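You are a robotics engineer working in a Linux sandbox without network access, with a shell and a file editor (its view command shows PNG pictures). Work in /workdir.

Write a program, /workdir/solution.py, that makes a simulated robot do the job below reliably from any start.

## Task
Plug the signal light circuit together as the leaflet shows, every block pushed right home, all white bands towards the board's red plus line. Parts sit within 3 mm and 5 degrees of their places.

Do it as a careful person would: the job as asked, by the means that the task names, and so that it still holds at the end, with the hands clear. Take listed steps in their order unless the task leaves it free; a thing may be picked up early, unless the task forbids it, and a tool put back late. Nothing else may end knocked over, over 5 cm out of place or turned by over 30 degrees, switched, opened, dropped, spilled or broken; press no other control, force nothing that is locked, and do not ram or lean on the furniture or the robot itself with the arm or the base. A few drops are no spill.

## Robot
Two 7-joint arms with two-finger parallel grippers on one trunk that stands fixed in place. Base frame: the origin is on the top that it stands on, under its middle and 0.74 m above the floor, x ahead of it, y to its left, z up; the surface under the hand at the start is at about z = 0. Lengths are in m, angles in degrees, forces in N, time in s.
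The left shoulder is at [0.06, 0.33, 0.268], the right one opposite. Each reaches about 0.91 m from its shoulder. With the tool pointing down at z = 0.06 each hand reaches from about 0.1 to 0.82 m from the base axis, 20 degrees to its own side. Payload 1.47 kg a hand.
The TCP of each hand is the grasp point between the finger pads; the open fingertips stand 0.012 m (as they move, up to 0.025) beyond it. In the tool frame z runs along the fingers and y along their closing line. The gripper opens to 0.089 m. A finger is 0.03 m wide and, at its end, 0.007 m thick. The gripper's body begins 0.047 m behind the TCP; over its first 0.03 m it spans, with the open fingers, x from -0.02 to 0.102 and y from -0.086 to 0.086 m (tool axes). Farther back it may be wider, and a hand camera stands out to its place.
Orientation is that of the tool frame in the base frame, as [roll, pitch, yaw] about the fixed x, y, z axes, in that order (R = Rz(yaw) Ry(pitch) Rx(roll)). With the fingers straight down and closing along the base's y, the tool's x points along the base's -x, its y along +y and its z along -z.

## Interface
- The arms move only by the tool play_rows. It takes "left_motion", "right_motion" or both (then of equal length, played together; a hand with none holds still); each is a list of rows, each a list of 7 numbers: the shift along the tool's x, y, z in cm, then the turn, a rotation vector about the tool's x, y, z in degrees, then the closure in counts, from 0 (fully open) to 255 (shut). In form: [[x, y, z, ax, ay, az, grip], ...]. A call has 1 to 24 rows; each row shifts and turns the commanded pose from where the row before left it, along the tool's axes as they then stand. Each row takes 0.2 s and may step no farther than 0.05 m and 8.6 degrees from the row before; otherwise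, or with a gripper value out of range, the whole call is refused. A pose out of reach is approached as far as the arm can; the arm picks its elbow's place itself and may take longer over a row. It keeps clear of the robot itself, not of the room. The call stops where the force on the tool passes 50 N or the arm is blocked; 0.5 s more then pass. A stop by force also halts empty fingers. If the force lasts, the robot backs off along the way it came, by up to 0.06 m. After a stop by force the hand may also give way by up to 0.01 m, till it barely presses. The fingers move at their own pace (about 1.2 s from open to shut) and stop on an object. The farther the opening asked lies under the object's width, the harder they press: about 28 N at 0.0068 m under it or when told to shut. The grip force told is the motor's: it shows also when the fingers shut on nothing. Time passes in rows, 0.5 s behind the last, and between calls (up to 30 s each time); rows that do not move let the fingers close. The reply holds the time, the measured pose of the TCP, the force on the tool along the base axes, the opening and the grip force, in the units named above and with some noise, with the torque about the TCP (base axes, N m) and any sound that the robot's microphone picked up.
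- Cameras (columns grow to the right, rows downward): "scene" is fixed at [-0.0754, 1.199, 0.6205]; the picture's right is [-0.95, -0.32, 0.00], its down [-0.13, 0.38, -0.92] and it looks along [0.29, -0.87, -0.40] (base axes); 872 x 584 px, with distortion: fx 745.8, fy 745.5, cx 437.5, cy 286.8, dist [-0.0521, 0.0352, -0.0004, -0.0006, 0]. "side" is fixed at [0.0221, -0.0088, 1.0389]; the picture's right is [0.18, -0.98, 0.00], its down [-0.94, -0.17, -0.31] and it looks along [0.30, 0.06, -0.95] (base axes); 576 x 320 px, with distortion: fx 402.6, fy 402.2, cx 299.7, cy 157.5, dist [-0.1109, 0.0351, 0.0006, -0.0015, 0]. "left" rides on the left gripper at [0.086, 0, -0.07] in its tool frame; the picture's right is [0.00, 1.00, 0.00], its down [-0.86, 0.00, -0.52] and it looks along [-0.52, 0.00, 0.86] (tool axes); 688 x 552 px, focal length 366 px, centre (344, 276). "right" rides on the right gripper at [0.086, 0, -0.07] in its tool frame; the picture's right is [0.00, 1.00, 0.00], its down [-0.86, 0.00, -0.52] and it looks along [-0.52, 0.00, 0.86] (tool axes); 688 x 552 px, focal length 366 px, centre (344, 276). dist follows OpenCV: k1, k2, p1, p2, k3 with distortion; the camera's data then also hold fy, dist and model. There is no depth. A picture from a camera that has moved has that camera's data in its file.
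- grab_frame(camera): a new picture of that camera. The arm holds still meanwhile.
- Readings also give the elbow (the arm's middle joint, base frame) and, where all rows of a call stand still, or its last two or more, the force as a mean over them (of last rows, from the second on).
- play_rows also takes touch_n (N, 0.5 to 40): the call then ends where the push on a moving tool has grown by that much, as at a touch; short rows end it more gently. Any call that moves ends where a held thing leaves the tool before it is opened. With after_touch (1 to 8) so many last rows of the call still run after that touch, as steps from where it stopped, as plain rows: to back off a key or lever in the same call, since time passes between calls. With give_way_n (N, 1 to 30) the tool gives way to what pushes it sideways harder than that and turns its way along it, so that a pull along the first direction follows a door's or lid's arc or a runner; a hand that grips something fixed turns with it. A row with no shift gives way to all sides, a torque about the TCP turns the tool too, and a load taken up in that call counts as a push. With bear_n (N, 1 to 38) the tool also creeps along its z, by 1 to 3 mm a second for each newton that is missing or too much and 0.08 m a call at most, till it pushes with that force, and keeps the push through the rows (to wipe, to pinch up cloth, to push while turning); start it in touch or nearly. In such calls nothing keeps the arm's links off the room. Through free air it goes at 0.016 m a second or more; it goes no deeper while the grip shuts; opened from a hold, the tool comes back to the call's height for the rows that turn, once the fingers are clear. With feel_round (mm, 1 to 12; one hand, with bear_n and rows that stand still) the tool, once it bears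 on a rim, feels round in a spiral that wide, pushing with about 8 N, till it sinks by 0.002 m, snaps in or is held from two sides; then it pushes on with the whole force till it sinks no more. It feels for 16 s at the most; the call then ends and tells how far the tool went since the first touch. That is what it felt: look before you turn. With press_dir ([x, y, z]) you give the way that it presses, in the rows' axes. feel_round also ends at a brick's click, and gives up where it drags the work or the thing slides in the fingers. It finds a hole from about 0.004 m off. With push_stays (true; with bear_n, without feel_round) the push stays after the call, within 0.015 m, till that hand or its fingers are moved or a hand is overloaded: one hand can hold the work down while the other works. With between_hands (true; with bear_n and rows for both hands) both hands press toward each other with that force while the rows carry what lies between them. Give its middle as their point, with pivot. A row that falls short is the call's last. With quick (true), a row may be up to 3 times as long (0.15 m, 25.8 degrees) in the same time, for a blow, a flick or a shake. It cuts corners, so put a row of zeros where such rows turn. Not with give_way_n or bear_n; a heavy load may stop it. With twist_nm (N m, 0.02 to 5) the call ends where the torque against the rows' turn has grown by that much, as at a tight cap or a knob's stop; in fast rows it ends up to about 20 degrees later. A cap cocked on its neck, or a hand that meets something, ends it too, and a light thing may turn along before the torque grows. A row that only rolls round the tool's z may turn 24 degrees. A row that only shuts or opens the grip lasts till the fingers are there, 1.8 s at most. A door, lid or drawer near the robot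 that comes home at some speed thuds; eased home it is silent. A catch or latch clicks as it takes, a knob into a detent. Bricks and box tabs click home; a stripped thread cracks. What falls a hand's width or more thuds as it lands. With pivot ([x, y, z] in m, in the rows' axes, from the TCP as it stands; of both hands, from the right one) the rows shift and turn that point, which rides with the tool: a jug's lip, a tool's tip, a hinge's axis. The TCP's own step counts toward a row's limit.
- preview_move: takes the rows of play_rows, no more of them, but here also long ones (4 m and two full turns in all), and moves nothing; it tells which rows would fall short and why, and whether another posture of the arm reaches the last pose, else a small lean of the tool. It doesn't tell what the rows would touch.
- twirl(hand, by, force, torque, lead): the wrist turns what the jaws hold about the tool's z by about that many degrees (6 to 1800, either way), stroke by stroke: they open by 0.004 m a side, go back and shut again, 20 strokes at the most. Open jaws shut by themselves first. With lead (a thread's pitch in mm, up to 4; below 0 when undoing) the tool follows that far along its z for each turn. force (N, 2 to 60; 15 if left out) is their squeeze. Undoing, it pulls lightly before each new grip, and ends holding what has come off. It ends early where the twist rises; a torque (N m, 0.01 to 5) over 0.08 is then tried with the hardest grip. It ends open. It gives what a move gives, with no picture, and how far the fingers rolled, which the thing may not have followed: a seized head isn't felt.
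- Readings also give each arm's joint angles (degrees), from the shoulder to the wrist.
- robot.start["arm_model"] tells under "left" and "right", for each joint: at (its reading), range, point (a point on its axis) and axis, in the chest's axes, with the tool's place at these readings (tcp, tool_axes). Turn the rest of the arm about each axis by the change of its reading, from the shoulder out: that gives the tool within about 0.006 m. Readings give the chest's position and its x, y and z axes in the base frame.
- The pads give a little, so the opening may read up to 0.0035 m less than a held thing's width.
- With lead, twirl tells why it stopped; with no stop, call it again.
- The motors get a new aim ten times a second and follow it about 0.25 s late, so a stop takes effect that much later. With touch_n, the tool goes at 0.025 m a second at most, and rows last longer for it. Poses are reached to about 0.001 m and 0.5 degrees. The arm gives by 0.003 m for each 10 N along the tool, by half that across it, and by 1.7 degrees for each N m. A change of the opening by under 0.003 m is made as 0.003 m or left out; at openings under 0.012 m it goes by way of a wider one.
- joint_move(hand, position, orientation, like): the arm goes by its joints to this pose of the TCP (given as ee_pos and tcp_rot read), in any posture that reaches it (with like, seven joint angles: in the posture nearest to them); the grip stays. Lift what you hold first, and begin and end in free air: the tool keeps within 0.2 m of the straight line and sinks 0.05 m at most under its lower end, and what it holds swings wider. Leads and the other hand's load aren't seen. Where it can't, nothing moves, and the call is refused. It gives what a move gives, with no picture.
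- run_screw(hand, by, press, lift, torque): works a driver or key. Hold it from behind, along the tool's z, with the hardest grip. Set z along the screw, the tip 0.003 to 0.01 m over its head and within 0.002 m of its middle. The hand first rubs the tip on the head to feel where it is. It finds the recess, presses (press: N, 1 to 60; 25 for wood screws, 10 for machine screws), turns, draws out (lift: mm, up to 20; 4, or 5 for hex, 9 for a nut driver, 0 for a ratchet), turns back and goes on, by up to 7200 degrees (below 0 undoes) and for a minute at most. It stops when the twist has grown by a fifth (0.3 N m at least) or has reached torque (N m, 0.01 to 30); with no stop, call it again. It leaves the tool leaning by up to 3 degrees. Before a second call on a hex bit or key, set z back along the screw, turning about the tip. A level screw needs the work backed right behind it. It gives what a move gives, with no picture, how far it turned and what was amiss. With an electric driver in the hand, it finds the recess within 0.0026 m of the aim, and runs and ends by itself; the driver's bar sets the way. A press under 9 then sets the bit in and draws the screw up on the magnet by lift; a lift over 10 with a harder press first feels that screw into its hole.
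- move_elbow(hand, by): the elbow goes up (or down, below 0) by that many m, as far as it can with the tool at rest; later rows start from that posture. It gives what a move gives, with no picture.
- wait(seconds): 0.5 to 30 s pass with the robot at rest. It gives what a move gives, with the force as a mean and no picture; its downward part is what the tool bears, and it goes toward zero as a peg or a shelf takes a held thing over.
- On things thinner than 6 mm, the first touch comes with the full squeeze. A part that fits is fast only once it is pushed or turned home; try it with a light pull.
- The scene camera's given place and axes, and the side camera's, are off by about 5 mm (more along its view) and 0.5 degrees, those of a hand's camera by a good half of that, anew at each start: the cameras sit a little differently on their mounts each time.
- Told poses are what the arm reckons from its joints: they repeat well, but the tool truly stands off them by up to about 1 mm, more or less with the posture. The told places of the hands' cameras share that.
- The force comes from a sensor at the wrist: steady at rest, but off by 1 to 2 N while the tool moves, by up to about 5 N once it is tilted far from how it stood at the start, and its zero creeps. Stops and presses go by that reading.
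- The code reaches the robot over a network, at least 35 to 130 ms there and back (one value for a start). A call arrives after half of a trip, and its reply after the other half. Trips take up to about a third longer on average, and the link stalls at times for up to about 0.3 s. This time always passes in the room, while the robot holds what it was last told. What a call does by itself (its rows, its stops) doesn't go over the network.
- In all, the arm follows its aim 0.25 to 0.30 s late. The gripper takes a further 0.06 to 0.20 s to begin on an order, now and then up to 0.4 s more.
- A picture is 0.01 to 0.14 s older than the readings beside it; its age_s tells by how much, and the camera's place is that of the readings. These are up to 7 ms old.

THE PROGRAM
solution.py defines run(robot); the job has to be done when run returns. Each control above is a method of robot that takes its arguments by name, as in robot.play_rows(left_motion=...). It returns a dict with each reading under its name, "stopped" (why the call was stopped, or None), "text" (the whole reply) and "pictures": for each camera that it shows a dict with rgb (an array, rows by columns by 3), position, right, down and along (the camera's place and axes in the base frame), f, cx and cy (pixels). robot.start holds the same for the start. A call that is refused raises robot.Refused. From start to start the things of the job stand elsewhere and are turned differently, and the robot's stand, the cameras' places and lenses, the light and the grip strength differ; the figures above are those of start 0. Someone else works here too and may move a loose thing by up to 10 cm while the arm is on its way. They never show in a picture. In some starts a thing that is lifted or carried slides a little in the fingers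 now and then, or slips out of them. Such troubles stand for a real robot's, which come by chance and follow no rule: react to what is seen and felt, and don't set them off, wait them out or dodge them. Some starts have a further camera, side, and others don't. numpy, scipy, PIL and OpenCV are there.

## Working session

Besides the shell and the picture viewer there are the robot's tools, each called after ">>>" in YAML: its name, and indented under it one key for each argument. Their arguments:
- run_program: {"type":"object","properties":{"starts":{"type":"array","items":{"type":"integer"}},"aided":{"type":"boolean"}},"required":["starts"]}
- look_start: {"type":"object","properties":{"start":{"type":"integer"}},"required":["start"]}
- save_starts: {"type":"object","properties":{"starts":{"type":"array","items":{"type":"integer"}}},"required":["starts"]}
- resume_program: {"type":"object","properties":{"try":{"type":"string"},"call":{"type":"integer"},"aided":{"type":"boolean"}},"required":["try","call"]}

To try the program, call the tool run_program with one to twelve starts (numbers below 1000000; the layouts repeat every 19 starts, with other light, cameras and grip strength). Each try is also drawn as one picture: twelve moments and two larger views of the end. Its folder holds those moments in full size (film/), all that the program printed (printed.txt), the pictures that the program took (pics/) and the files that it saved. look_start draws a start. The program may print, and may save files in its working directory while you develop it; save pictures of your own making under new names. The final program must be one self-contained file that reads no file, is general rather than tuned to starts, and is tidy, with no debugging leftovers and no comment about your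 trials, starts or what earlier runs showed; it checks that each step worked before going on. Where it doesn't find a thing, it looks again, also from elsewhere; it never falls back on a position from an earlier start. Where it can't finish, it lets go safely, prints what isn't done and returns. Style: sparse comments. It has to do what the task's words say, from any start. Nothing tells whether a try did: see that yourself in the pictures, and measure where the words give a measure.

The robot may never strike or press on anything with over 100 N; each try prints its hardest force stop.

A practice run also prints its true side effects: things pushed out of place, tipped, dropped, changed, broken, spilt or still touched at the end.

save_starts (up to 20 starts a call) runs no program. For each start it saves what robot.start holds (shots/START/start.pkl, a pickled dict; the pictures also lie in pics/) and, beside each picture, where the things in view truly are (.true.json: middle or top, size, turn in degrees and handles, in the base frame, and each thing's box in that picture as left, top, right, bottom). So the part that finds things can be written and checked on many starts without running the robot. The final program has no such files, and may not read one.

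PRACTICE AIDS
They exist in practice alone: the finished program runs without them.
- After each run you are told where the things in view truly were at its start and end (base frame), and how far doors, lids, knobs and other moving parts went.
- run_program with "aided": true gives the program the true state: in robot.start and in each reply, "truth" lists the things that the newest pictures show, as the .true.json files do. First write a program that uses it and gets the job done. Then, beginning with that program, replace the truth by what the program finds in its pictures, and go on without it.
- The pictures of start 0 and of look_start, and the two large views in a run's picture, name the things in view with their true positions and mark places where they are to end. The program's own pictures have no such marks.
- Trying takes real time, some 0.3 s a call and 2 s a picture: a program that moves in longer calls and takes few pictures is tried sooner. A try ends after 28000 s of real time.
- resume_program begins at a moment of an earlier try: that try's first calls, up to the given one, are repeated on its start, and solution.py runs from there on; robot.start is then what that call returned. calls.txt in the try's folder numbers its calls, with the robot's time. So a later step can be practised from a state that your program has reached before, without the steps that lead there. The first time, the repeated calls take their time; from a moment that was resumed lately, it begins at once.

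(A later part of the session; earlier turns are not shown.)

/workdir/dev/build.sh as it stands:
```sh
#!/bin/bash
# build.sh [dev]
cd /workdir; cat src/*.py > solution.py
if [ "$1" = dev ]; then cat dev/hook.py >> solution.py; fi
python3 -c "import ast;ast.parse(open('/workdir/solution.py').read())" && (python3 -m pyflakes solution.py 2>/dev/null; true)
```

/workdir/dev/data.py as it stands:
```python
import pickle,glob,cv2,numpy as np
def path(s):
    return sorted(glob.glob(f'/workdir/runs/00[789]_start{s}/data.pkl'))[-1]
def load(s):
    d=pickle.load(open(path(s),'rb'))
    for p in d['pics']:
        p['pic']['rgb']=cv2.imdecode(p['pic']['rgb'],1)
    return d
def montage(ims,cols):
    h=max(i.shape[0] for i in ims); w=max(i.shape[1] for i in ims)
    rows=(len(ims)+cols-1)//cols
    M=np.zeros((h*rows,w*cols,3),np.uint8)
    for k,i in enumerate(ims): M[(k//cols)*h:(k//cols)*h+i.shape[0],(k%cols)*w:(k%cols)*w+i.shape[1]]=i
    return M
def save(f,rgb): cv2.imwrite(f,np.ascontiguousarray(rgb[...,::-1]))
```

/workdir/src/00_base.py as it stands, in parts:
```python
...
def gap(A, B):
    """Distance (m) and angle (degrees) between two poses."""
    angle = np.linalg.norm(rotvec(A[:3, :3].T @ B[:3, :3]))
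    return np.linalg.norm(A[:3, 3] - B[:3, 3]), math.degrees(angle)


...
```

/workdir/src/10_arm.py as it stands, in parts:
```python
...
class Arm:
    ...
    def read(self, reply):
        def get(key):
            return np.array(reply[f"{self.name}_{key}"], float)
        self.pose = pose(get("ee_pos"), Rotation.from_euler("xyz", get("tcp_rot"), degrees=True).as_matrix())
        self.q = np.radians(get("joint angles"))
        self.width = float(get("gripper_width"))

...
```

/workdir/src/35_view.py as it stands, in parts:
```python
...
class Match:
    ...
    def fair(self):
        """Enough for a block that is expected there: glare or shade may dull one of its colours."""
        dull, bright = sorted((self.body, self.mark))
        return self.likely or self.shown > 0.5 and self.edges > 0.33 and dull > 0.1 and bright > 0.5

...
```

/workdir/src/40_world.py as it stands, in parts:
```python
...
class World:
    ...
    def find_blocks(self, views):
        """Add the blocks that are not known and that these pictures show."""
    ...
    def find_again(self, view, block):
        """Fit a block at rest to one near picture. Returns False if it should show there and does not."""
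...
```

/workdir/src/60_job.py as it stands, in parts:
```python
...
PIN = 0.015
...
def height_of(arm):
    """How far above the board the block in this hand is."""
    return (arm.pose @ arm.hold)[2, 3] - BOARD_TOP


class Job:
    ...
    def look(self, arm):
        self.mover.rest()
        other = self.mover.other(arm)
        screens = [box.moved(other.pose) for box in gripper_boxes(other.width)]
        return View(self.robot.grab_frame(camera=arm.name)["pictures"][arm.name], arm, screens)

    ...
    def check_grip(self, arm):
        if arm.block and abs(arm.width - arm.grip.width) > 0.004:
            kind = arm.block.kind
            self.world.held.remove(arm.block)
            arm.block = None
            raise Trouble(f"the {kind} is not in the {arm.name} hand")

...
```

```bash
cd /workdir && cat src/60_job.py; cat dev/hook.py
```

```text
# ---------------------------------------------------------------- the job

# Where a hand's camera looks from: x, y towards its own side, z, and the turn of the tool about the vertical.
SURVEY = ((0.19, 0.10, 0.31, 0), (0.19, 0.32, 0.31, 0), (0.35, 0.32, 0.31, 0), (0.35, 0.10, 0.31, 0))
FURTHER = ((0.33, 0.04, 0.27, 150), (0.33, 0.22, 0.27, 180), (0.33, 0.42, 0.27, -150), (0.26, 0.36, 0.27, 60),
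           (0.27, 0.20, 0.25, 0), (0.30, 0.0, 0.25, -30))
PIN = 0.015
ATTEMPTS = 14


def squared(tool, grip, T):
    """The pose in the tool's frame of a block at T, once the pads have squared it."""
    error = inverse(tool) @ T @ grip.tool
    return twist([error[0, 3], 0, error[2, 3], 0, rotvec(error[:3, :3])[1], 0]) @ inverse(grip.tool)


def height_of(arm):
    """How far above the board the block in this hand is."""
    return (arm.pose @ arm.hold)[2, 3] - BOARD_TOP


class Job:
    def __init__(self, robot):
        self.robot, self.world = robot, World()
        self.mover = Mover(robot, self.world.obstacles)
        self.planner = Planner(self.mover, self.world)
        self.arms = list(self.mover.arms.values())
        self.calibrated = self.surveyed = False

    # Looking

    def look(self, arm):
        self.mover.rest()
        other = self.mover.other(arm)
        screens = [box.moved(other.pose) for box in gripper_boxes(other.width)]
        return View(self.robot.grab_frame(camera=arm.name)["pictures"][arm.name], arm, screens)

    def look_from(self, arm, tools):
        views = []
        for tool in tools:
            try:
                self.mover.visit(arm, tool)
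            except NoWay:
                continue
            views.append(self.look(arm))
            views[-1].screens += [box for holder in self.arms for box in holder.held_boxes()]
        return views

    def look_round(self, places):
        views = []
        for arm in self.arms:
            if arm.block is None and arm.closure:
                self.mover.set_width(arm, FULL_WIDTH + 0.002)
            side, eye = SIDE[arm.name], turn("y", 15) @ TOOL_DOWN @ pose(-arm.mount[:3, 3])
            views += self.look_from(arm, [flat_pose(x, side * y, z, side * yaw) @ eye for x, y, z, yaw in places])
        return views

    def over_board(self, yaws):
        return [flat_pose(*self.world.board[:2, 3], 0.145, yaw) @ TOOL_DOWN @ shift(-0.02) for yaw in yaws]

    def survey(self, kind, slot):
        """Find the board, the racks, the leaflet and the loose blocks afresh."""
        world = self.world
        views = self.look_round(SURVEY)
        if not world.find_board(views):
            views = self.look_round(FURTHER)
            if not world.find_board(views):
                raise Trouble("the board was not found")
        world.blocks = [block for block in world.blocks if block.slot]
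        world.find_leaflet(views)
        if not self.calibrated:
            near = [view for arm in self.arms for view in self.look_from(arm, self.over_board((60, 180, -60)))]
            self.calibrated = world.calibrate(views + near)
        if not self.calibrated or not world.track_board(views):
            raise Trouble("the pictures of the board do not agree")
        world.find_racks(views)
        world.find_leaflet(views)
        world.find_blocks(views)
        if not (world.spare(kind) or world.held or world.at(slot)):
            world.find_blocks(views + self.look_round(FURTHER))
        self.surveyed = True

    def check_grip(self, arm):
        if arm.block and abs(arm.width - arm.grip.width) > 0.004:
            kind = arm.block.kind
            self.world.held.remove(arm.block)
            arm.block = None
            raise Trouble(f"the {kind} is not in the {arm.name} hand")

    def check_hold(self, arm, views):
        """See how the block sits between the pads. One picture tells only how far it has sunk."""
        self.check_grip(arm)
        shape, T = arm.block.shape, arm.pose @ arm.hold
        for scale, count in ((1, 240), (0.25, 120)):
            spread, axes = ((0, 0, 4, 0, 0, 0), None) if len(views) == 1 else ((4, 0, 4, 0, 10, 0), arm.pose[:3, :3])
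            T = refine(shape, views, T, scale * np.array(spread), axes, (), 6, count, faces=0.3)
        arm.hold = inverse(arm.pose) @ T

    def inspect(self, arm):
        """Show the block's pins to the other hand's camera."""
        viewer, plan = self.mover.other(arm), self.planner.showing(arm)
        if plan:
            _, watch, show, _ = plan
            self.mover.visit(arm, show.poses[-1], show.postures[-1])
            if self.mover.travel(viewer, watch.poses[-1], watch.postures[-1]):
                self.check_hold(arm, [self.look(viewer), self.look(arm)])

    # Handling

    def hover(self, pick):
        """Go above the block and see that it is still there."""
        arm, block, way = pick.arm, pick.block, pick.way
        self.planner.tried.append(way.poses[-1 if pick.grip else 1])
        self.mover.set_width(arm, pick.grip.opening if pick.grip else 0)
        self.mover.visit(arm, way.poses[0], way.postures[0], way.postures[1:])
        before = block.pose
        if not self.world.find_again(self.look(arm), block) or gap(before, block.pose)[0] > 0.004:
            raise Trouble(f"the {block.kind} is not where it was")
        if gap(before, block.pose)[1] > 12:
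            raise NoWay(f"the {block.kind} is turned another way")

    def close_on(self, arm, block, grip):
        tool = block.pose @ grip.tool
        self.mover.must_slide(arm, tool @ shift(z=-0.03), touch_n=6)
        self.mover.must_slide(arm, tool, 0.01, touch_n=6)
        hold = squared(arm.pose, grip, block.pose)
        self.mover.set_width(arm, 0)
        if abs(arm.width - grip.width) > 0.003:
            self.mover.set_width(arm, grip.opening)
            raise Trouble(f"the {arm.name} hand did not get hold of the {block.kind}")
        arm.block, arm.grip, arm.hold = block, grip, hold

    def take(self, pick):
        self.hover(pick)
        self.close_on(pick.arm, pick.block, pick.grip)
        self.world.blocks.remove(pick.block)
        self.world.held.append(pick.block)

    def lift(self, arm):
        if not self.mover.rise(arm, raised(arm.aim, arm.load)):
            raise Trouble(f"the {arm.name} hand did not get up")
        self.check_grip(arm)

    def let_go(self, arm, T, slot=None):
        block, arm.block = arm.block, None
        self.mover.set_width(arm, arm.grip.width + 0.008)
        self.world.held.remove(block)
        self.world.blocks.append(block)
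        block.pose, block.slot = T, slot
        self.lift(arm)

    def carry(self, arm, way):
        self.mover.visit(arm, way.poses[0], way.postures[0], way.postures[1:])
        self.check_grip(arm)

    def drag(self, pick):
        arm, block, before = pick.arm, pick.block, pick.block.pose
        self.hover(pick)
        begin, end = (block.pose @ inverse(before) @ T for T in (pick.way.poses[1], pick.way.poses[-1]))
        self.mover.must_slide(arm, shift(z=0.005) @ begin, touch_n=6)
        if self.mover.slide(arm, shift(z=-0.009) @ arm.aim, 0.003, touch_n=3):
            raise Trouble(f"the fingertips did not meet the {block.kind}")
        self.mover.slide(arm, end @ inverse(begin) @ arm.aim, 0.003, bear_n=8, press_dir=(-begin[2, :3]).tolist())
        arm.aim, block.pose = arm.pose, end @ inverse(begin) @ block.pose
        self.lift(arm)
        if not self.world.find_again(self.look(arm), block):
            raise Trouble(f"the {block.kind} did not follow the fingertips")

    def fetch(self, kind, slot):
        blocks = self.world.in_the_way(slot) or self.world.spare(kind)
        pick = self.planner.pick(blocks, slot)
        drag = (pick is None or pick.cost > AWKWARD) and cheapest(self.planner.drag(block) for block in blocks)
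        if drag:
            self.drag(drag)
        elif pick:
            self.take(pick)
            self.lift(pick.arm)
        else:
            raise Trouble(f"there is no way to take the {kind}" if blocks else f"the {kind} was not found")

    def put_down(self, arm):
        block = arm.block
        down = self.planner.free_spot(arm, block, inverse(arm.hold), arm.grip.width, arm.pose @ arm.hold)
        if down is None:
            raise Trouble(f"there is no place to put the {block.kind} down")
        _, way, place = down
        self.carry(arm, way)
        self.mover.slide(arm, shift(z=-0.002) @ way.poses[-1], 0.01, touch_n=4)
        self.let_go(arm, place)
        self.surveyed = abs(place[2, 0]) > 0.9 and self.world.find_again(self.look(arm), block)

    def hand_over(self, giver, slot):
        taker, block = self.mover.other(giver), giver.block
        plan = self.planner.passing(giver, slot)
        if plan is None:
            return self.put_down(giver)
        _, give, take, grip = plan
        self.planner.tried.append(give.poses[0])
        self.mover.set_width(taker, grip.opening)
        self.carry(giver, give)
        if not self.mover.travel(taker, take.poses[0], take.postures[0]):
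            raise NoWay(f"the {taker.name} arm found no way to the other hand")
        self.check_hold(giver, [self.look(giver), self.look(taker)])
        if not leaves_room(inverse(giver.hold)[None], -0.003)[0]:
            return self.put_down(giver)
        block.pose = giver.pose @ giver.hold
        try:
            self.close_on(taker, block, grip)
        except Trouble:
            self.mover.slide(taker, take.poses[0], 0.01, touch_n=10)
            raise
        giver.block = None
        self.mover.set_width(giver, 0.046)
        self.mover.must_slide(giver, giver.aim @ shift(z=-0.07), 0.01, touch_n=10)
        self.check_hold(taker, [self.look(giver), self.look(taker)])

    def plug(self, arm, slot):
        block, world = arm.block, self.world
        down = self.planner.way_down(arm, block, inverse(arm.hold), arm.grip.width, self.planner.seats(block, slot))
        if down is None or world.in_the_way(slot):
            return self.put_down(arm)
        _, way, seat = down
        seat = inverse(world.board) @ seat
        self.planner.tried.append(way.poses[-1])
        self.carry(arm, way)
        view = self.look(arm)
        self.check_hold(arm, [view])
        if not world.track_board([view], arm.held_boxes()):
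            raise Trouble("the board is not where it was")
        seat = world.board @ seat
        arrived = self.mover.slide(arm, shift(z=PIN + 0.006) @ seat @ inverse(arm.hold), touch_n=6)
        if not arrived and height_of(arm) > PIN + 0.012:
            raise Trouble(f"the {block.kind} met something above the board")
        if not self.push_home(arm, seat, slot):
            self.lift(arm)
            self.inspect(arm)

    def push(self, arm, force):
        """Push the block straight down with this force, then ease off. Returns whether it snapped in."""
        loaded = self.mover.slide(arm, shift(z=-max(height_of(arm), 0) - 0.016) @ arm.aim, 0.003, touch_n=force)
        snapped = "snap" in self.mover.text
        if loaded:
            self.mover.slide(arm, pose(arm.pose[:3, 3], arm.aim[:3, :3]))
        self.check_grip(arm)
        return snapped

    def push_home(self, arm, seat, slot):
        """Push till the block snaps in, and let go. Returns False, still holding it, if the pins find no holes."""
        block, snapped = arm.block, self.push(arm, 22)
        if not snapped and height_of(arm) > 0.009:
            self.mover.play(arm, np.zeros((2, 6)), bear_n=20, feel_round=5, press_dir=(-arm.aim[2, :3]).tolist())
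            arm.aim, snapped = arm.pose, "snap" in self.mover.text
            if not snapped and height_of(arm) > 0.009:
                return False
        if not snapped or height_of(arm) > 0.003:
            snapped |= self.push(arm, 32)
        self.let_go(arm, seat, slot)
        height = self.world.seat_height([self.look(arm)], block)
        if height is None and not snapped:
            self.world.blocks.remove(block)
            raise Trouble(f"the {block.kind} is not in its place")
        block.home = height is None or height < (0.0045 if snapped else 0.0015)
        return True

    def press_again(self, block):
        slot, seat = block.slot, block.pose
        pick = self.planner.pick([block], slot, ("plug",))
        if pick is None:
            raise Trouble(f"there is no way to press on the {block.kind}")
        block.slot = None
        self.take(pick)
        if not self.push_home(pick.arm, seat, slot):
            self.lift(pick.arm)

    # The steps

    def advance(self, kind, slot):
        """Do the next thing that this step needs."""
        arm, placed = next((arm for arm in self.arms if arm.block), None), self.world.at(slot)
        if not self.surveyed:
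            self.survey(kind, slot)
        elif arm is None:
            self.press_again(placed) if placed else self.fetch(kind, slot)
        elif arm.block.kind != kind or arm.grip.use == "shift":
            self.put_down(arm)
        elif arm.grip.use == "pass":
            self.hand_over(arm, slot)
        else:
            self.plug(arm, slot)

    def recover(self):
        """Get the hands up and find out what they hold."""
        self.mover.rest()
        for arm in self.arms:
            if arm.block and abs(arm.width - arm.grip.width) > 0.004:
                self.world.held.remove(arm.block)
                arm.block, self.surveyed = None, False
            goal = raised(arm.aim, arm.load)
            if goal[2, 3] - arm.aim[2, 3] > 0.021:
                self.mover.rise(arm, goal, touch_n=25)

    def attempt(self, action, *arguments):
        try:
            action(*arguments)
        except Trouble as trouble:
            print(f"Starting afresh: {trouble}.")
            self.surveyed &= isinstance(trouble, NoWay)
            self.recover()
            return False
        return True

    def do_step(self, kind, slot):
        self.planner.tried.clear()
        for _ in range(ATTEMPTS):
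            if not self.world.done(slot):
                self.attempt(self.advance, kind, slot)
        return self.world.done(slot)

    def check_board(self):
        """See that every block stands right home in its place."""
        world = self.world
        if not self.surveyed:
            self.survey(*CIRCUIT[-1])
        arm = self.mover.arms["left" if world.board[1, 3] > 0 else "right"]
        views = self.look_from(arm, self.over_board((180, 60, -60)))
        if not views or not world.track_board(views):
            raise Trouble("the board is not where it was")
        for block in world.blocks:
            height = world.seat_height(views, block)
            block.home = height is not None and height < 0.002

    def left_to_do(self):
        return [kind for kind, slot in CIRCUIT if not self.world.done(slot)]

    def run(self):
        for arm in self.arms:
            x, _, z = arm.aim[:3, 3]
            self.mover.slide(arm, shift(min(-0.03, 0.33 - x), 0, min(-0.01, 0.25 - z)) @ arm.aim, 0.04)
        for _ in range(3):
            if not all(self.do_step(kind, slot) for kind, slot in CIRCUIT):
                break
            if self.attempt(self.check_board) and not self.left_to_do():
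                break
        for arm in self.arms * 2:
            if arm.block:
                self.attempt(self.put_down, arm)
        print(f"Not done: {', '.join(self.left_to_do())}." if self.left_to_do() else "The circuit is complete.")


def run(robot):
    Job(robot).run()


# ---- DEV HOOK
import pickle as _pk, sys as _sys, time as _time, traceback as _tb
_LOG = open('log.txt', 'w'); _PK = open('views.pkl', 'wb'); _S = dict(n=0, t=0, truth=None, job=None)
np.set_printoptions(linewidth=200, precision=4, suppress=True)
def _log(*a): print('%4d %6.1f' % (_S['n'], _S['t']), *a, file=_LOG, flush=True)
class _Proxy:
    def __init__(s, r): s.r = r; s.start = r.start; s.Refused = r.Refused
    def __getattr__(s, name):
        def call(**k):
            try: rep = getattr(s.r, name)(**k)
            except s.r.Refused as e:
                _S['n'] += 1; _log('REFUSED', name, str(e)[:300]); raise
            _S['n'] += 1; _S['t'] = rep.get('time', _S['t']) or _S['t']
            if rep.get('truth') is not None: _S['truth'] = rep['truth']
            txt = rep['text']
            known = ('time', 'left_', 'right_', 'left j', 'right j', 'chest')
            extra = ' | '.join(l for l in txt.split('\n') if l and not l.startswith(known))
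            if name == 'play_rows':
                h = 'left' if 'left_motion' in k else 'right'; rows = np.array(k[h + '_motion'])
                _log('  rows', h, len(rows), rows[:, :6].sum(0).round(2), int(rows[-1, 6]), {a: b for a, b in k.items() if 'motion' not in a}, '->', rep[h + '_ee_pos'], rep[h + '_contact_force'], rep[h + '_gripper_width'], extra[:400])
            elif name == 'joint_move':
                h = k['hand']; _log('  joint', h, np.round(k['position'], 3), np.round(k['like']).astype(int), 'off', np.abs(np.array(k['like']) - rep[h + '_joint angles']).max().round(), rep[h + '_gripper_width'], extra[:300])
            elif name == 'wait' and 'heard' in txt: _log('  wait', extra[:200])
            return rep
        return call
def _wrap(cls, name, fmt=None):
    f = getattr(cls, name)
    def g(self, *a, **k):
        _log(name, *[getattr(x, 'name', None) or getattr(x, 'kind', None) or (x if isinstance(x, str) else (f'{x.arm.name} {x.block.kind} {x.grip and x.grip.use} c{x.cost:.1f} at {x.block.middle}' if isinstance(x, Pick) else '')) for x in a])
        try: return f(self, *a, **k)
        except Trouble as e:
            if not hasattr(e, 'seen'): e.seen = 1; _log('TROUBLE', name, e)
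            raise
    setattr(cls, name, g)
for _n in ('survey', 'take', 'drag', 'put_down', 'hand_over', 'plug', 'push_home', 'press_again', 'recover', 'inspect', 'check_board'): _wrap(Job, _n)
_look = Job.look
def _look2(self, arm):
    v = _look(self, arm); w = self.world
    v.index = _S['views'] = _S.get('views', -1) + 1
    _pk.dump(dict(i=v.index, n=_S['n'], tag=_sys._getframe(1).f_code.co_name, hand=arm.name, png=cv2.imencode('.png', v.picture, [cv2.IMWRITE_PNG_COMPRESSION, 1])[1], f=v.f, centre=v.centre,
                  arms={a.name: dict(pose=a.pose, mount=a.mount, width=a.width, camera_error=a.camera_error, gains=a.gains, kind=a.block and a.block.kind, hold=a.hold, grip=a.grip and tuple(a.grip)) for a in self.arms},
                  fixtures=dict(w.fixtures), leaflet=w.leaflet, blocks=[(b.kind, b.pose, b.slot) for b in w.blocks], truth=_S['truth']), _PK); _PK.flush()
    return v
Job.look = _look2
def _delta(A, B):
    D = inverse(A) @ B
    return np.r_[D[:3, 3] * 1000, np.degrees(rotvec(D[:3, :3]))].round(1)
_ch = Job.check_hold
def _ch2(self, arm, views):
    H = arm.hold; r = _ch(self, arm, views); m = Match(arm.block.shape, views, arm.pose @ arm.hold)
    _log(' hold', arm.name, [v.index for v in views], _delta(H, arm.hold), 'e%.2f b%.2f m%.2f s%.2f' % (m.edges, m.body, m.mark, m.shown)); return r
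Job.check_hold = _ch2
_fa = World.find_again
def _fa2(self, view, block, *a):
    T = block.pose; r = _fa(self, view, block, *a); m = Match(block.shape, [view], block.pose, self.screens(block))
    if banded(block.kind): _log(' flip', block.kind, '%.3f' % (m.rate - Match(block.shape, [view], block.pose @ turn('z', 180), self.screens(block)).rate))
    _log(' again', view.index, block.kind, r, _delta(T, block.pose), 'e%.2f b%.2f m%.2f s%.2f' % (m.edges, m.body, m.mark, m.shown)); return r
World.find_again = _fa2
_tbd = World.track_board
def _tbd2(self, views, *a):
    T = self.board; r = _tbd(self, views, *a); _log(' board', views[0].index, r, _delta(T, self.board)); return r
World.track_board = _tbd2
_sh = World.seat_height
def _sh2(self, views, block):
    r = _sh(self, views, block); s = self.screens(block)
    m = Match(block.shape, views, refine(block.shape, views, block.pose, (0, 0, 2.5, 0, 0, 0), None, s), s)
    _log(' home', [v.index for v in views], block.kind, r is not None, 'z%.1f' % (1000 * (m.pose[2, 3] - BOARD_TOP)), 'e%.2f b%.2f m%.2f s%.2f' % (m.edges, m.body, m.mark, m.shown)); return r
World.seat_height = _sh2
_run = run
def run(robot):
    t0 = _time.time()
    try: _run(_Proxy(robot))
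    except Exception:
        _log(_tb.format_exc()); raise
    finally: _log('END real %.0f' % (_time.time() - t0))
_sl = Mover.slide
def _sl2(self, arm, goal, *a, **k):
    r = _sl(self, arm, goal, *a, **k)
    if r: _log('  err', arm.name, (1000 * (arm.pose - goal)[:3, 3]).round(1), 'ang %.2f' % gap(arm.pose, goal)[1], 'tilt %.0f' % math.degrees(math.acos(min(1, -goal[2, 2]))))
    return r
Mover.slide = _sl2
```

```bash
cd /workdir && cp -r src /tmp/src_021 && python3 - <<'E'
import re
def sub(f,a,b):
    s=open(f).read(); assert s.count(a)==1,(f,a,s.count(a)); open(f,'w').write(s.replace(a,b))
sub('src/35_view.py','self.edges > 0.33 and dull > 0.1 and bright > 0.5','self.edges > 0.33 and dull > 0.1 and bright > 0.4')
sub('src/60_job.py','''        self.calibrated = self.surveyed = False
''','''        self.calibrated = self.surveyed = False
        self.close_ups = []
''')
sub('src/60_job.py','''        world.find_blocks(views)
        if not (world''','''        views, self.close_ups = views + self.close_ups, []
        world.find_blocks(views)
        if not (world''')
sub('src/60_job.py','''        before = block.pose
        if not self.world.find_again(self.look(arm), block) or gap(before, block.pose)[0] > 0.004:
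            raise''','''        before, view = block.pose, self.look(arm)
        if not self.world.find_again(view, block) or gap(before, block.pose)[0] > 0.004:
            self.close_ups = [view]
            raise''')
sub('src/60_job.py','''        if not arrived and height_of(arm) > PIN + 0.012:
''','''        self.check_grip(arm)
        if not arrived and height_of(arm) > PIN + 0.012:
''')
E
dev/build.sh dev; cat dev/v_again.py; cat dev/lib.py; cat dev/t_again.py
```

```text
import sys; sys.path.insert(0,'/workdir/dev')
from lib import *
import data
ns=build(); globals().update(ns)
ims=[]
for spec in sys.argv[1:]:
    run,kind,idx=spec.split(':'); R=records(run)
    for i in map(int,idx.split(',')):
        v,w,arms=revive(ns,R[i]); bs=[b for b in w.blocks if b.kind==kind and not b.slot] or [b for b in w.blocks if b.kind==kind]
        b=min(bs,key=lambda b:np.linalg.norm(b.middle[:2]-v.arm.pose[:2,3]))
        ims.append(crop(ns,v,b.shape,[b.pose],r=110,sc=2,text=f'{run} {i}'))
data.save('/tmp/m.png',data.montage(ims,3))
import glob,pickle,numpy as np,sys,json
def build(parts=None):
    ns={}
    for f in sorted(glob.glob('/workdir/src/*.py')):
        if parts and not any(p in f for p in parts): continue
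        exec(compile(open(f).read(),f,'exec'),ns)
    ns['CAMERA_MOUNT']=ns['pose']((0.086, 0, -0.07), ns['Rotation'].from_matrix([[0, -0.8557, -0.5175], [1, 0, 0], [0, -0.5175, 0.8557]]).as_matrix())
    return ns
class Fake:
    """kinematic stand-in"""
    class Refused(Exception): pass
    def __init__(s,start,ns=None):
        s.start=pickle.load(open(f'/workdir/shots/{start}/start.pkl','rb'))
        s.start['truth']=json.load(open(f'/workdir/shots/{start}/pics/000_scene.true.json'))['things']
        s.ns=ns; s.log=[]; s.t=0
        if ns: s.arms={h:ns['Arm'](h,s.start) for h in ('left','right')}
    def reply(s,text=''):
        from scipy.spatial.transform import Rotation as R
        r=dict(stopped=None,text=text,time=s.t)
        for h,a in s.arms.items():
            r[h+'_ee_pos']=a.pose[:3,3]; r[h+'_tcp_rot']=R.from_matrix(a.pose[:3,:3]).as_euler('xyz',degrees=True)
            r[h+'_joint angles']=np.degrees(a.q); r[h+'_contact_force']=np.zeros(3); r[h+'_gripper_width']=a.width
        return r
    def joint_move(s,hand,position,orientation,like):
        from scipy.spatial.transform import Rotation as R
        a=s.arms[hand]; s.t+=1.5+np.abs(np.radians(like)-a.q).max()*0.8; a.q=np.radians(like); a.pose=s.ns['pose'](position,R.from_euler('xyz',orientation,degrees=True).as_matrix())
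        s.log.append((hand,'joint',np.round(like))); return s.reply()
    def play_rows(s,left_motion=None,right_motion=None,**o):
        text=''
        for h,rows in (('left',left_motion),('right',right_motion)):
            if rows is None: continue
            a=s.arms[h]
            for r in rows:
                a.pose=a.pose@s.ns['twist'](np.r_[np.array(r[:3])/100,np.radians(r[3:6])])
                Q,ok=a.solve(a.pose,a.q[None]); a.q=Q[0]; a.width=max(0.021,0.0893-0.000352*r[6])
                if not ok[0]: text='short by'
            s.t+=0.5+0.2*len(rows); s.log.append((h,'rows',len(rows)))
        return s.reply(text)
    def grab_frame(s,camera): return dict(pictures={camera:dict(rgb=np.zeros((4,4,3),np.uint8))},truth=s.start['truth'])
class StubArm:
    def __init__(s,name): s.name=name; s.camera_error=np.eye(4); s.gains=np.ones(3); s.width=0.0887
def views_of(ns,d,arms=None):
    arms=arms or {h:StubArm(h) for h in ('left','right')}
    vs=[]
    for p in d['pics']:
        a=arms[p['hand']]; a.width=p['width']; a.pose=p['pose']; a.mount=ns['CAMERA_MOUNT']; v=ns['View'](p['pic'],a); v.rgb=p['pic']['rgb']; v.tag=p['tag']; vs.append(v)
    return arms,vs
def draw(ns,im,view,shape,T,col=(0,255,255),sc=1,off=(0,0)):
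    import cv2
    keep,w,ch,_=ns['exposed'](shape,view,T,())
    keep=keep[shape.edge[keep]|(shape.part[keep]==shape.mark)&(shape.mark>0)]
    uv=(view.project(ns['apply'](T,shape.points[keep]))-off+0.5)*sc-0.5
    for u,v in uv: cv2.circle(im,(int(u*8),int(v*8)),4,col,-1,cv2.LINE_AA,3)

def calibrated(ns,s):
    import data,os
    d=data.load(s); f=f'/tmp/calib{s}.pkl'; w=ns['World']()
    if not os.path.exists(f):
        arms,vs=views_of(ns,d); sv=[v for v in vs if v.tag=='survey']
        w.find_board(sv); w.calibrate(vs); w.find_racks(sv); w.find_leaflet(sv)
        pickle.dump((arms,w.fixtures,w.leaflet),open(f,'wb'))
    arms,w.fixtures,w.leaflet=pickle.load(open(f,'rb'))
    arms,vs=views_of(ns,d,arms)
    return d,w,arms,vs
def centre_of(ns,kind,T):
    top={'battery':64,'link':30}.get(kind,36 if 'light' in kind else 29)
    return ns['apply'](T,np.array([[0,0,(top-15)/2000]]))[0]

def records(run):
    out=[]
    with open(glob.glob(f'/workdir/runs/{run}*/views.pkl')[0],'rb') as f:
        while True:
            try: out.append(pickle.load(f))
            except (EOFError,pickle.UnpicklingError): return out
def revive(ns,r):
    import cv2
    arms={}
    for h,d in r['arms'].items():
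        a=arms[h]=StubArm(h); a.__dict__.update(d)
    a=arms[r['hand']]; o=arms['left' if r['hand']=='right' else 'right']
    v=ns['View'](dict(rgb=cv2.imdecode(r['png'],1),f=r['f'],cx=r['centre'][0]+0.5,cy=r['centre'][1]+0.5),a,[b.moved(o.pose) for b in ns['gripper_boxes'](o.width)])
    v.rgb=v.picture
    w=ns['World'](); w.fixtures,w.leaflet=r['fixtures'],r['leaflet']
    for k,T,slot in r['blocks']:
        b=ns['Block'](k,T); b.slot=slot; w.blocks.append(b)
    return v,w,arms
def crop(ns,v,shape,Ts,r=60,sc=4,gamma=0.7,text=''):
    import cv2
    c=v.project(ns['apply'](Ts[0],shape.middle[None]))[0].astype(int)
    c=np.clip(c,0,(v.width,v.height))
    im=cv2.copyMakeBorder(v.rgb,r,r,r,r,0)[c[1]:c[1]+2*r,c[0]:c[0]+2*r]
    im=cv2.resize((255*(im/255.)**gamma).astype(np.uint8),None,fx=sc,fy=sc,interpolation=cv2.INTER_CUBIC)
    for T,col in zip(Ts,((0,255,255),(255,0,255),(255,255,0))): draw(ns,im,v,shape,T,col,sc,c-r)
    cv2.putText(im,text,(3,14),0,0.45,(255,0,0),1)
    return im
import sys,os; sys.path.insert(0,'/workdir/dev')
from lib import *
np.set_printoptions(linewidth=200,precision=1,suppress=True)
ns=build(); globals().update(ns)
if not os.path.exists('/tmp/againset.pkl') or 'new' in sys.argv:
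    out=[]
    for d in sorted(glob.glob('/workdir/runs/0[1-9]*_start*')):
        n=os.path.basename(d)
        if n<'018' or not os.path.exists(d+'/views.pkl'): continue
        R=records(n+'/../'+n[:-1]+'['+n[-1]+']/../'+n) if 0 else []
        with open(d+'/views.pkl','rb') as f:
            while True:
                try: R.append(pickle.load(f))
                except (EOFError,pickle.UnpicklingError): break
        for l in open(d+'/log.txt'):
            p=l.split()
            if len(p)>3 and p[2]=='again':
                kind=l.split(' again ')[1].split(' ',1)[1].split(' True')[0].split(' False')[0]
                out.append((n,kind,' True ' in l,R[int(p[3])]))
    pickle.dump(out,open('/tmp/againset.pkl','wb')); print(len(out)); sys.exit()
S=pickle.load(open('/tmp/againset.pkl','rb'))[int(sys.argv[1])::2]
E=[];F=[];G=[]
for n,kind,ok,r in S:
    v,w,arms=revive(ns,r); bs=[b for b in w.blocks if b.kind==kind and not b.slot]
    if not bs: continue
    b=min(bs,key=lambda b:np.linalg.norm(b.middle[:2]-v.arm.pose[:2,3])); T=b.pose
    res=w.find_again(v,b); m=Match(b.shape,[v],b.pose,w.screens(b)); d=gap(T,b.pose)
    e=np.zeros(3)
    if r['truth']:
        c=centre_of(ns,kind,b.pose); t=min((t for t in r['truth'] if t['name']==kind+' block'),key=lambda t:np.linalg.norm(t['centre']-c),default=None)
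        if t: e=1000*(c-t['centre']); E.append(e)
    if not res or not ok or d[0]>0.003 or np.abs(e[:2]).max()>1.6: print(n,r['i'],r['tag'],kind,'was',ok,'now',res,'moved %.1f %.0f'%(1000*d[0],d[1]),e,'e%.2f b%.2f m%.2f'%(m.edges,m.body,m.mark))
    # the block is not there: 45 mm off
    if len(F)<60:
        P=b.pose; b.pose=shift(0.03,0.035)@P if len(F)%2 else shift(-0.035,0.02)@P
        F.append(w.find_again(v,b) and Match(b.shape,[v],b.pose,w.screens(b)).shown>0.5)
        if F[-1]: print('FALSE',n,r['i'],kind,gap(b.pose,P))
print('rms',np.sqrt((np.array(E)**2).mean(0)).round(2).tolist(),len(E),'false',sum(F))
```

```bash
cd /workdir && ls runs | tail -15 && grep -n "again\|TROUBLE\|survey" runs/021_start103/log.txt | sed -n 1,80p
```

```text
020_start14
020_start15
020_start16
020_start17
020_start18
021_start100
021_start101
021_start102
021_start103
021_start104
021_start105
021_start106
021_start107
021_start108
021_start109
5:   2    2.4 survey green light 
27:  50   72.0  again 14 green light True [ 0.   0.2 -0.6  0.7  0.   0. ] e0.53 b0.93 m0.93 s0.87
36:  56   82.7  again 15 green light True [-0.  -0.   0.9 -0.1  0.  -0. ] e0.56 b0.91 m0.91 s1.00
41:  60   91.5  again 16 green light True [ 0.  -0.6  0.2 -1.3 -0.  -0. ] e0.54 b0.84 m0.84 s1.00
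71:  86  136.7   rows left 2 [0. 0. 0. 0. 0. 0.] 255 {'bear_n': 20, 'feel_round': 5, 'press_dir': [0.031855267645944214, 8.651925470028746e-17, 0.9994924921795083]} -> [0.208, 0.0472, 0.0563] [-0.7, -0.3, 0.7] 0.0209 the left tool went since the first touch: [-0.0011, 0.0017, -0.0148] | heard: snap | stopped in row 2 (left hand): it sank and bears again, or is held from two sides; the commanded pose is now the measured one
80:  95  148.2  again 23 resistor True [-0.8 -1.6  0.   0.   0.   0. ] e0.64 b0.78 m0.62 s1.00
96: 105  169.0   rows right 2 [0. 0. 0. 0. 0. 0.] 255 {'bear_n': 20, 'feel_round': 5, 'press_dir': [0.0034928343328861603, 3.461281375070594e-20, 0.9999939000355569]} -> [0.2226, -0.0064, 0.057] [-0.2, 0.1, 0.7] 0.0209 the right tool went since the first touch: [-0.0002, -0.001, -0.0138] | heard: snap | stopped in row 2 (right hand): it sank and bears again, or is held from two sides; the commanded pose is now the measured one
104: 113  177.6  again 26 green button True [-1.9 -0.7  0.   0.   0.   0.3] e0.53 b0.80 m0.89 s1.00
131: 133  209.1  again 29 red light True [ 0.  -0.8 -0.7 -0.   0.  -0. ] e0.58 b0.88 m0.88 s1.00
163: 161  256.6   rows left 2 [0. 0. 0. 0. 0. 0.] 255 {'bear_n': 20, 'feel_round': 5, 'press_dir': [-0.024985563695832456, -2.3339923660208735e-16, 0.9996878120727506]} -> [0.2674, 0.0607, 0.0578] [-0.5, 0.5, 0.9] 0.0209 the left tool went since the first touch: [-0.0008, 0.0007, -0.0106] | heard: snap | stopped in row 2 (left hand): it sank and bears again, or is held from two sides; the commanded pose is now the measured one
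172: 170  268.1  again 36 resistor True [-1.3 -1.1  0.   0.   0.   0.3] e0.69 b0.76 m0.55 s1.00
195: 187  295.6  again 39 red button True [-0.8  0.2  0.   0.   0.  -0.1] e0.51 b0.70 m0.95 s1.00
219: 204  321.2  again 42 yellow light True [-1.4 -1.3  0.   0.   0.  -0.2] e0.70 b0.89 m0.89 s1.00
244: 223  352.9  again 45 resistor True [ 0.  -0.5  0.5  0.1  0.  -0. ] e0.54 b0.98 m0.46 s1.00
252: 229  365.1  again 46 resistor True [ 0.  -0.7 -2.5  0.   0.  -0. ] e0.56 b0.99 m0.53 s1.00
257: 234  371.4  again 47 resistor True [ 0.   0.9 -0.7 -0.3  0.   0. ] e0.58 b0.91 m0.38 s1.00
297: 270  425.2  again 54 yellow button True [ 0.  -0.5  0.7 -0.1 -0.  -0. ] e0.60 b0.71 m0.41 s0.99
328: 297  468.4   rows right 2 [0. 0. 0. 0. 0. 0.] 255 {'bear_n': 20, 'feel_round': 5, 'press_dir': [0.03280820805380714, -2.1717760924875694e-16, 0.999461665840316]} -> [0.3534, -0.0258, 0.0565] [0.6, 0.1, 1.2] 0.0209 the right tool went since the first touch: [-0.001, -0.0014, -0.0138] | heard: snap | stopped in row 2 (right hand): it sank and bears again, or is held from two sides; the commanded pose is now the measured one
336: 305  477.2  again 61 link True [-0.2  0.3  0.   0.   0.  -0.2] e0.55 b0.85 m0.85 s0.98
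361: 324  506.4  again 64 fuse True [-1.  -1.   0.   0.   0.  -0.3] e0.63 b0.82 m0.82 s1.00
388: 344  549.0  again 67 battery False [ 0. -0. -0. -0.  0. -0.] e0.44 b0.50 m0.12 s1.00
389: 344  549.0 TROUBLE take the battery is not where it was
391: 345  550.3 survey battery 
410: 378  611.1  again 76 battery True [ 0.   0.9  0.5 -0.3  0.  -0. ] e0.52 b0.94 m0.88 s0.92
427: 390  637.1  again 77 battery True [ 0.   1.   0.6 -0.2  0.  -0. ] e0.51 b0.92 m0.89 s1.00
432: 394  642.4  again 78 battery False [ 0. -0.  0.  0.  0. -0.] e0.15 b0.42 m0.01 s1.00
433: 394  642.4 TROUBLE take the battery is not where it was
435: 395  643.6 survey battery 
454: 428  688.1  again 87 battery True [0.  0.7 0.5 0.  0.  0. ] e0.52 b0.86 m0.44 s1.00
461: 432  696.7 TROUBLE take the left hand did not get hold of the battery
465: 434  702.4 survey battery 
483: 466  745.3  again 96 battery False [ 0.  0.  0. -0.  0. -0.] e0.15 b0.69 m0.99 s1.00
484: 466  745.3 TROUBLE take the battery is not where it was
486: 467  746.6 survey battery 
504: 499  787.5  again 105 battery True [ 0.   0.7 -0.3 -0.7  0.  -0. ] e0.53 b0.51 m0.48 s1.00
```

```bash
cd /workdir && sed -n 380,530p runs/021_start103/log.txt | grep -v "  joint\|   err" | cut -c1-260
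```

```text
 337  527.7  home [66] fuse True z0.8 e0.49 b0.91 m0.91 s1.00
 337  527.7 take left battery pass c3.9 at [ 0.1957 -0.3592  0.0105]
 338  540.8   rows left 1 [0. 0. 0. 0. 0. 0.] 137 {} -> [0.4785, 0.4608, 0.2613] [-0.6, -0.6, 0.0] 0.0407 
 344  549.0  flip battery 0.119
 344  549.0  again 67 battery False [ 0. -0. -0. -0.  0. -0.] e0.44 b0.50 m0.12 s1.00
 344  549.0 TROUBLE take the battery is not where it was
 344  549.0 recover
 345  550.3 survey battery 
 346  551.9   rows left 1 [0. 0. 0. 0. 0. 0.] 0 {} -> [0.2059, -0.3704, 0.1247] [-0.5, -0.3, -0.3] 0.0889 
 359  567.1   rows right 1 [0. 0. 0. 0. 0. 0.] 0 {} -> [0.2687, -0.1505, 0.575] [-0.3, 0.1, 0.3] 0.0884 
 373  587.5  board 68 True [-0.2  0.   0.   0.   0.   0. ]
 373  587.5 take left battery shift c5.5 at [ 0.1962 -0.3591  0.0105]
 374  603.2   rows left 1 [0. 0. 0. 0. 0. 0.] 4 {} -> [0.2503, 0.2546, 0.2308] [0.5, 0.3, -0.6] 0.0889 
 378  611.1  flip battery 0.167
 378  611.1  again 76 battery True [ 0.   0.9  0.5 -0.3  0.  -0. ] e0.52 b0.94 m0.88 s0.92
 379  615.0   rows left 3 [ 2.13 -0.04  7.53  0.08  0.    0.3 ] 4 {'touch_n': 6} -> [0.1937, -0.3402, 0.0483] [-0.2, -0.2, -0.2] 0.0889 
 380  616.8   rows left 3 [-0. -0.  3.  0.  0.  0.] 4 {'touch_n': 6} -> [0.1881, -0.3456, 0.0192] [-0.5, -0.2, -0.1] 0.0889 
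 381  618.7   rows left 1 [0. 0. 0. 0. 0. 0.] 255 {} -> [0.1881, -0.3461, 0.0199] [-0.3, -0.9, 2.4] 0.0792 
 382  619.7   rows left 8 [ -2.92  -0.   -10.9    0.     0.     0.  ] 255 {} -> [0.1876, -0.3454, 0.0391] [-0.4, -0.5, -0.5] 0.0792 left hand out of reach, approached as far as the arm can: row 2 (row 2: the arm would meet the robot's body; short by 0.008 m an
 383  624.4   rows left 11 [ 0.21  2.99 -9.66 -0.09 -0.2   0.04] 255 {'touch_n': 10} -> [0.2283, -0.3489, 0.1325] [-0.3, 0.1, -0.8] 0.0792 
 383  624.4 put_down left
 386  632.7   rows left 12 [ 2.88  0.   10.89  0.    0.    0.  ] 255 {'touch_n': 4} -> [0.1338, -0.1813, 0.0201] [-0.4, -0.3, 0.0] 0.0792 stopped in row 12 (left hand): the force on the tool changed by as much as was asked; the commanded pose now lies on the r
 387  633.9   rows left 1 [0. 0. 0. 0. 0. 0.] 7 {} -> [0.1338, -0.1813, 0.02] [-0.3, -0.2, -0.4] 0.0869 
 388  636.1   rows left 8 [ -2.71  -0.   -10.25   0.     0.     0.  ] 7 {} -> [0.1338, -0.1816, 0.1262] [-0.4, 0.1, -0.4] 0.0869 
 390  637.1  flip battery 0.216
 390  637.1  again 77 battery True [ 0.   1.   0.6 -0.2  0.  -0. ] e0.51 b0.92 m0.89 s1.00
 390  637.1 take left battery pass c1.8 at [ 0.144  -0.1925  0.0125]
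 391  639.1   rows left 1 [0. 0. 0. 0. 0. 0.] 117 {} -> [0.1339, -0.1818, 0.1261] [-0.3, 0.0, -0.4] 0.048 
 394  642.4  flip battery 0.042
 394  642.4  again 78 battery False [ 0. -0.  0.  0.  0. -0.] e0.15 b0.42 m0.01 s1.00
 394  642.4 TROUBLE take the battery is not where it was
 394  642.4 recover
 395  643.6 survey battery 
 396  645.2   rows left 1 [0. 0. 0. 0. 0. 0.] 0 {} -> [0.1434, -0.1933, 0.1248] [-0.2, -0.4, -0.1] 0.0889 
 422  672.5  board 79 True [-0.2  0.1  0.   0.   0.  -0. ]
 422  672.5 take left battery pass c2.2 at [ 0.1428 -0.1948  0.0105]
 423  678.5   rows left 1 [0. 0. 0. 0. 0. 0.] 117 {} -> [0.3347, 0.1762, 0.2501] [0.0, -0.3, 0.2] 0.0484 
 428  688.1  flip battery 0.181
 428  688.1  again 87 battery True [0.  0.7 0.5 0.  0.  0. ] e0.52 b0.86 m0.44 s1.00
 429  691.6   rows left 3 [-1.77 -0.07  6.42  0.    0.   -0.02] 117 {'touch_n': 6} -> [0.1384, -0.1899, 0.0598] [-0.5, 0.1, 0.2] 0.0484 
 430  693.4   rows left 3 [0. 0. 3. 0. 0. 0.] 117 {'touch_n': 6} -> [0.144, -0.1948, 0.0308] [-0.3, -0.2, 0.3] 0.0484 
 431  695.4   rows left 1 [0. 0. 0. 0. 0. 0.] 255 {} -> [0.1439, -0.1947, 0.0308] [-0.3, 0.0, 0.4] 0.0 
 432  696.7   rows left 1 [0. 0. 0. 0. 0. 0.] 117 {} -> [0.1439, -0.1947, 0.0308] [-0.4, -0.3, 0.3] 0.0484 
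 432  696.7 TROUBLE take the left hand did not get hold of the battery
 432  696.7 recover
 434  702.4   rows left 7 [ 2.47  0.   -9.23  0.    0.    0.  ] 117 {'touch_n': 25} -> [0.1434, -0.1946, 0.1265] [-0.4, 0.4, 0.2] 0.0484 
 434  702.4 survey battery 
 435  703.7   rows left 1 [0. 0. 0. 0. 0. 0.] 0 {} -> [0.1434, -0.1946, 0.1265] [-0.5, 0.2, 0.4] 0.0884 
 461  734.1  board 88 True [-0.2  0.1  0.   0.   0.  -0. ]
 461  734.1 take left battery pass c2.3 at [ 0.0575 -0.1064  0.0105]
 462  740.8   rows left 1 [0. 0. 0. 0. 0. 0.] 117 {} -> [0.3626, 0.2093, 0.2357] [0.3, 0.4, 0.0] 0.0484 
 466  745.3  flip battery 0.154
 466  745.3  again 96 battery False [ 0.  0.  0. -0.  0. -0.] e0.15 b0.69 m0.99 s1.00
 466  745.3 TROUBLE take the battery is not where it was
 466  745.3 recover
 467  746.6 survey battery 
 468  748.9   rows left 1 [0. 0. 0. 0. 0. 0.] 0 {} -> [0.0671, -0.1163, 0.126] [0.4, 0.2, 0.2] 0.0884 
 494  775.1  board 97 True [-0.2  0.2  0.   0.   0.   0. ]
 494  775.1 take left battery pass c1.9 at [ 0.0947 -0.1355  0.0105]
 495  781.0   rows left 1 [0. 0. 0. 0. 0. 0.] 117 {} -> [0.4132, 0.3366, 0.2239] [-0.2, 0.2, 0.4] 0.0484 
 499  787.5  flip battery 0.160
 499  787.5  again 105 battery True [ 0.   0.7 -0.3 -0.7  0.  -0. ] e0.53 b0.51 m0.48 s1.00
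 500  790.9   rows left 3 [ 0.03 -0.08  6.69  0.   -0.    0.66] 117 {'touch_n': 6} -> [0.0956, -0.1344, 0.0576] [-0.3, 0.4, 0.2] 0.0484 
 501  792.7   rows left 3 [0. 0. 3. 0. 0. 0.] 117 {'touch_n': 6} -> [0.0953, -0.135, 0.028] [-0.2, 0.1, 0.4] 0.0484 
 502  794.6   rows left 1 [0. 0. 0. 0. 0. 0.] 255 {} -> [0.0954, -0.135, 0.028] [0.0, 0.4, 0.8] 0.0363 
 503  796.8   rows left 8 [ -0.     0.   -11.29   0.     0.     0.  ] 255 {} -> [0.0956, -0.1348, 0.1408] [-0.3, -0.1, 0.1] 0.0363 
 503  796.8 hand_over left 
 504  798.9   rows right 1 [0. 0. 0. 0. 0. 0.] 160 {} -> [0.4146, -0.1, 0.2189] [-0.1, 0.2, 0.4] 0.0337 
 511  808.8  hold left [106, 107] [ 1.1  0.  -0.3 -0.  -2.6 -0. ] e0.52 b0.49 m0.83 s1.68
 512  811.4   rows right 2 [-0.02  0.22  4.53  2.7   0.21 -0.09] 160 {'touch_n': 6} -> [0.3197, -0.0427, 0.2602] [-0.2, 0.3, 0.4] 0.0337 
 513  813.1   rows right 3 [0. 0. 3. 0. 0. 0.] 160 {'touch_n': 6} -> [0.3202, -0.0205, 0.2401] [0.0, 0.2, 0.5] 0.0337 
 514  814.5   rows right 1 [0. 0. 0. 0. 0. 0.] 255 {} -> [0.3202, -0.0208, 0.2397] [-0.2, -0.2, 0.5] 0.0209 
 515  815.9   rows left 1 [0. 0. 0. 0. 0. 0.] 123 {} -> [0.3201, 0.0058, 0.2389] [-0.7, 0.8, -0.1] 0.046 
 516  819.3   rows left 8 [-0. -0. -7.  0.  0.  0.] 123 {'touch_n': 10} -> [0.3199, 0.0559, 0.2886] [-0.4, 0.8, -0.2] 0.046 
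 520  821.5  hold right [108, 109] [ 0.   0.1  1.4  0.  -0.  -0. ] e0.40 b0.81 m0.98 s0.92
 520  821.5 plug right 
 523  826.5  hold right [110] [ 0.   0.   0.5 -0.  -0.   0. ] e0.50 b0.92 m0.98 s0.51
 523  826.5  board 110 True [ 0.1 -0.4  0.   0.   0.  -0. ]
```

```bash
cd /workdir && OMP_NUM_THREADS=1 python3 dev/v_again.py 021_start103:battery:67,76,78,87,96,105
```

```text
(no output)
```

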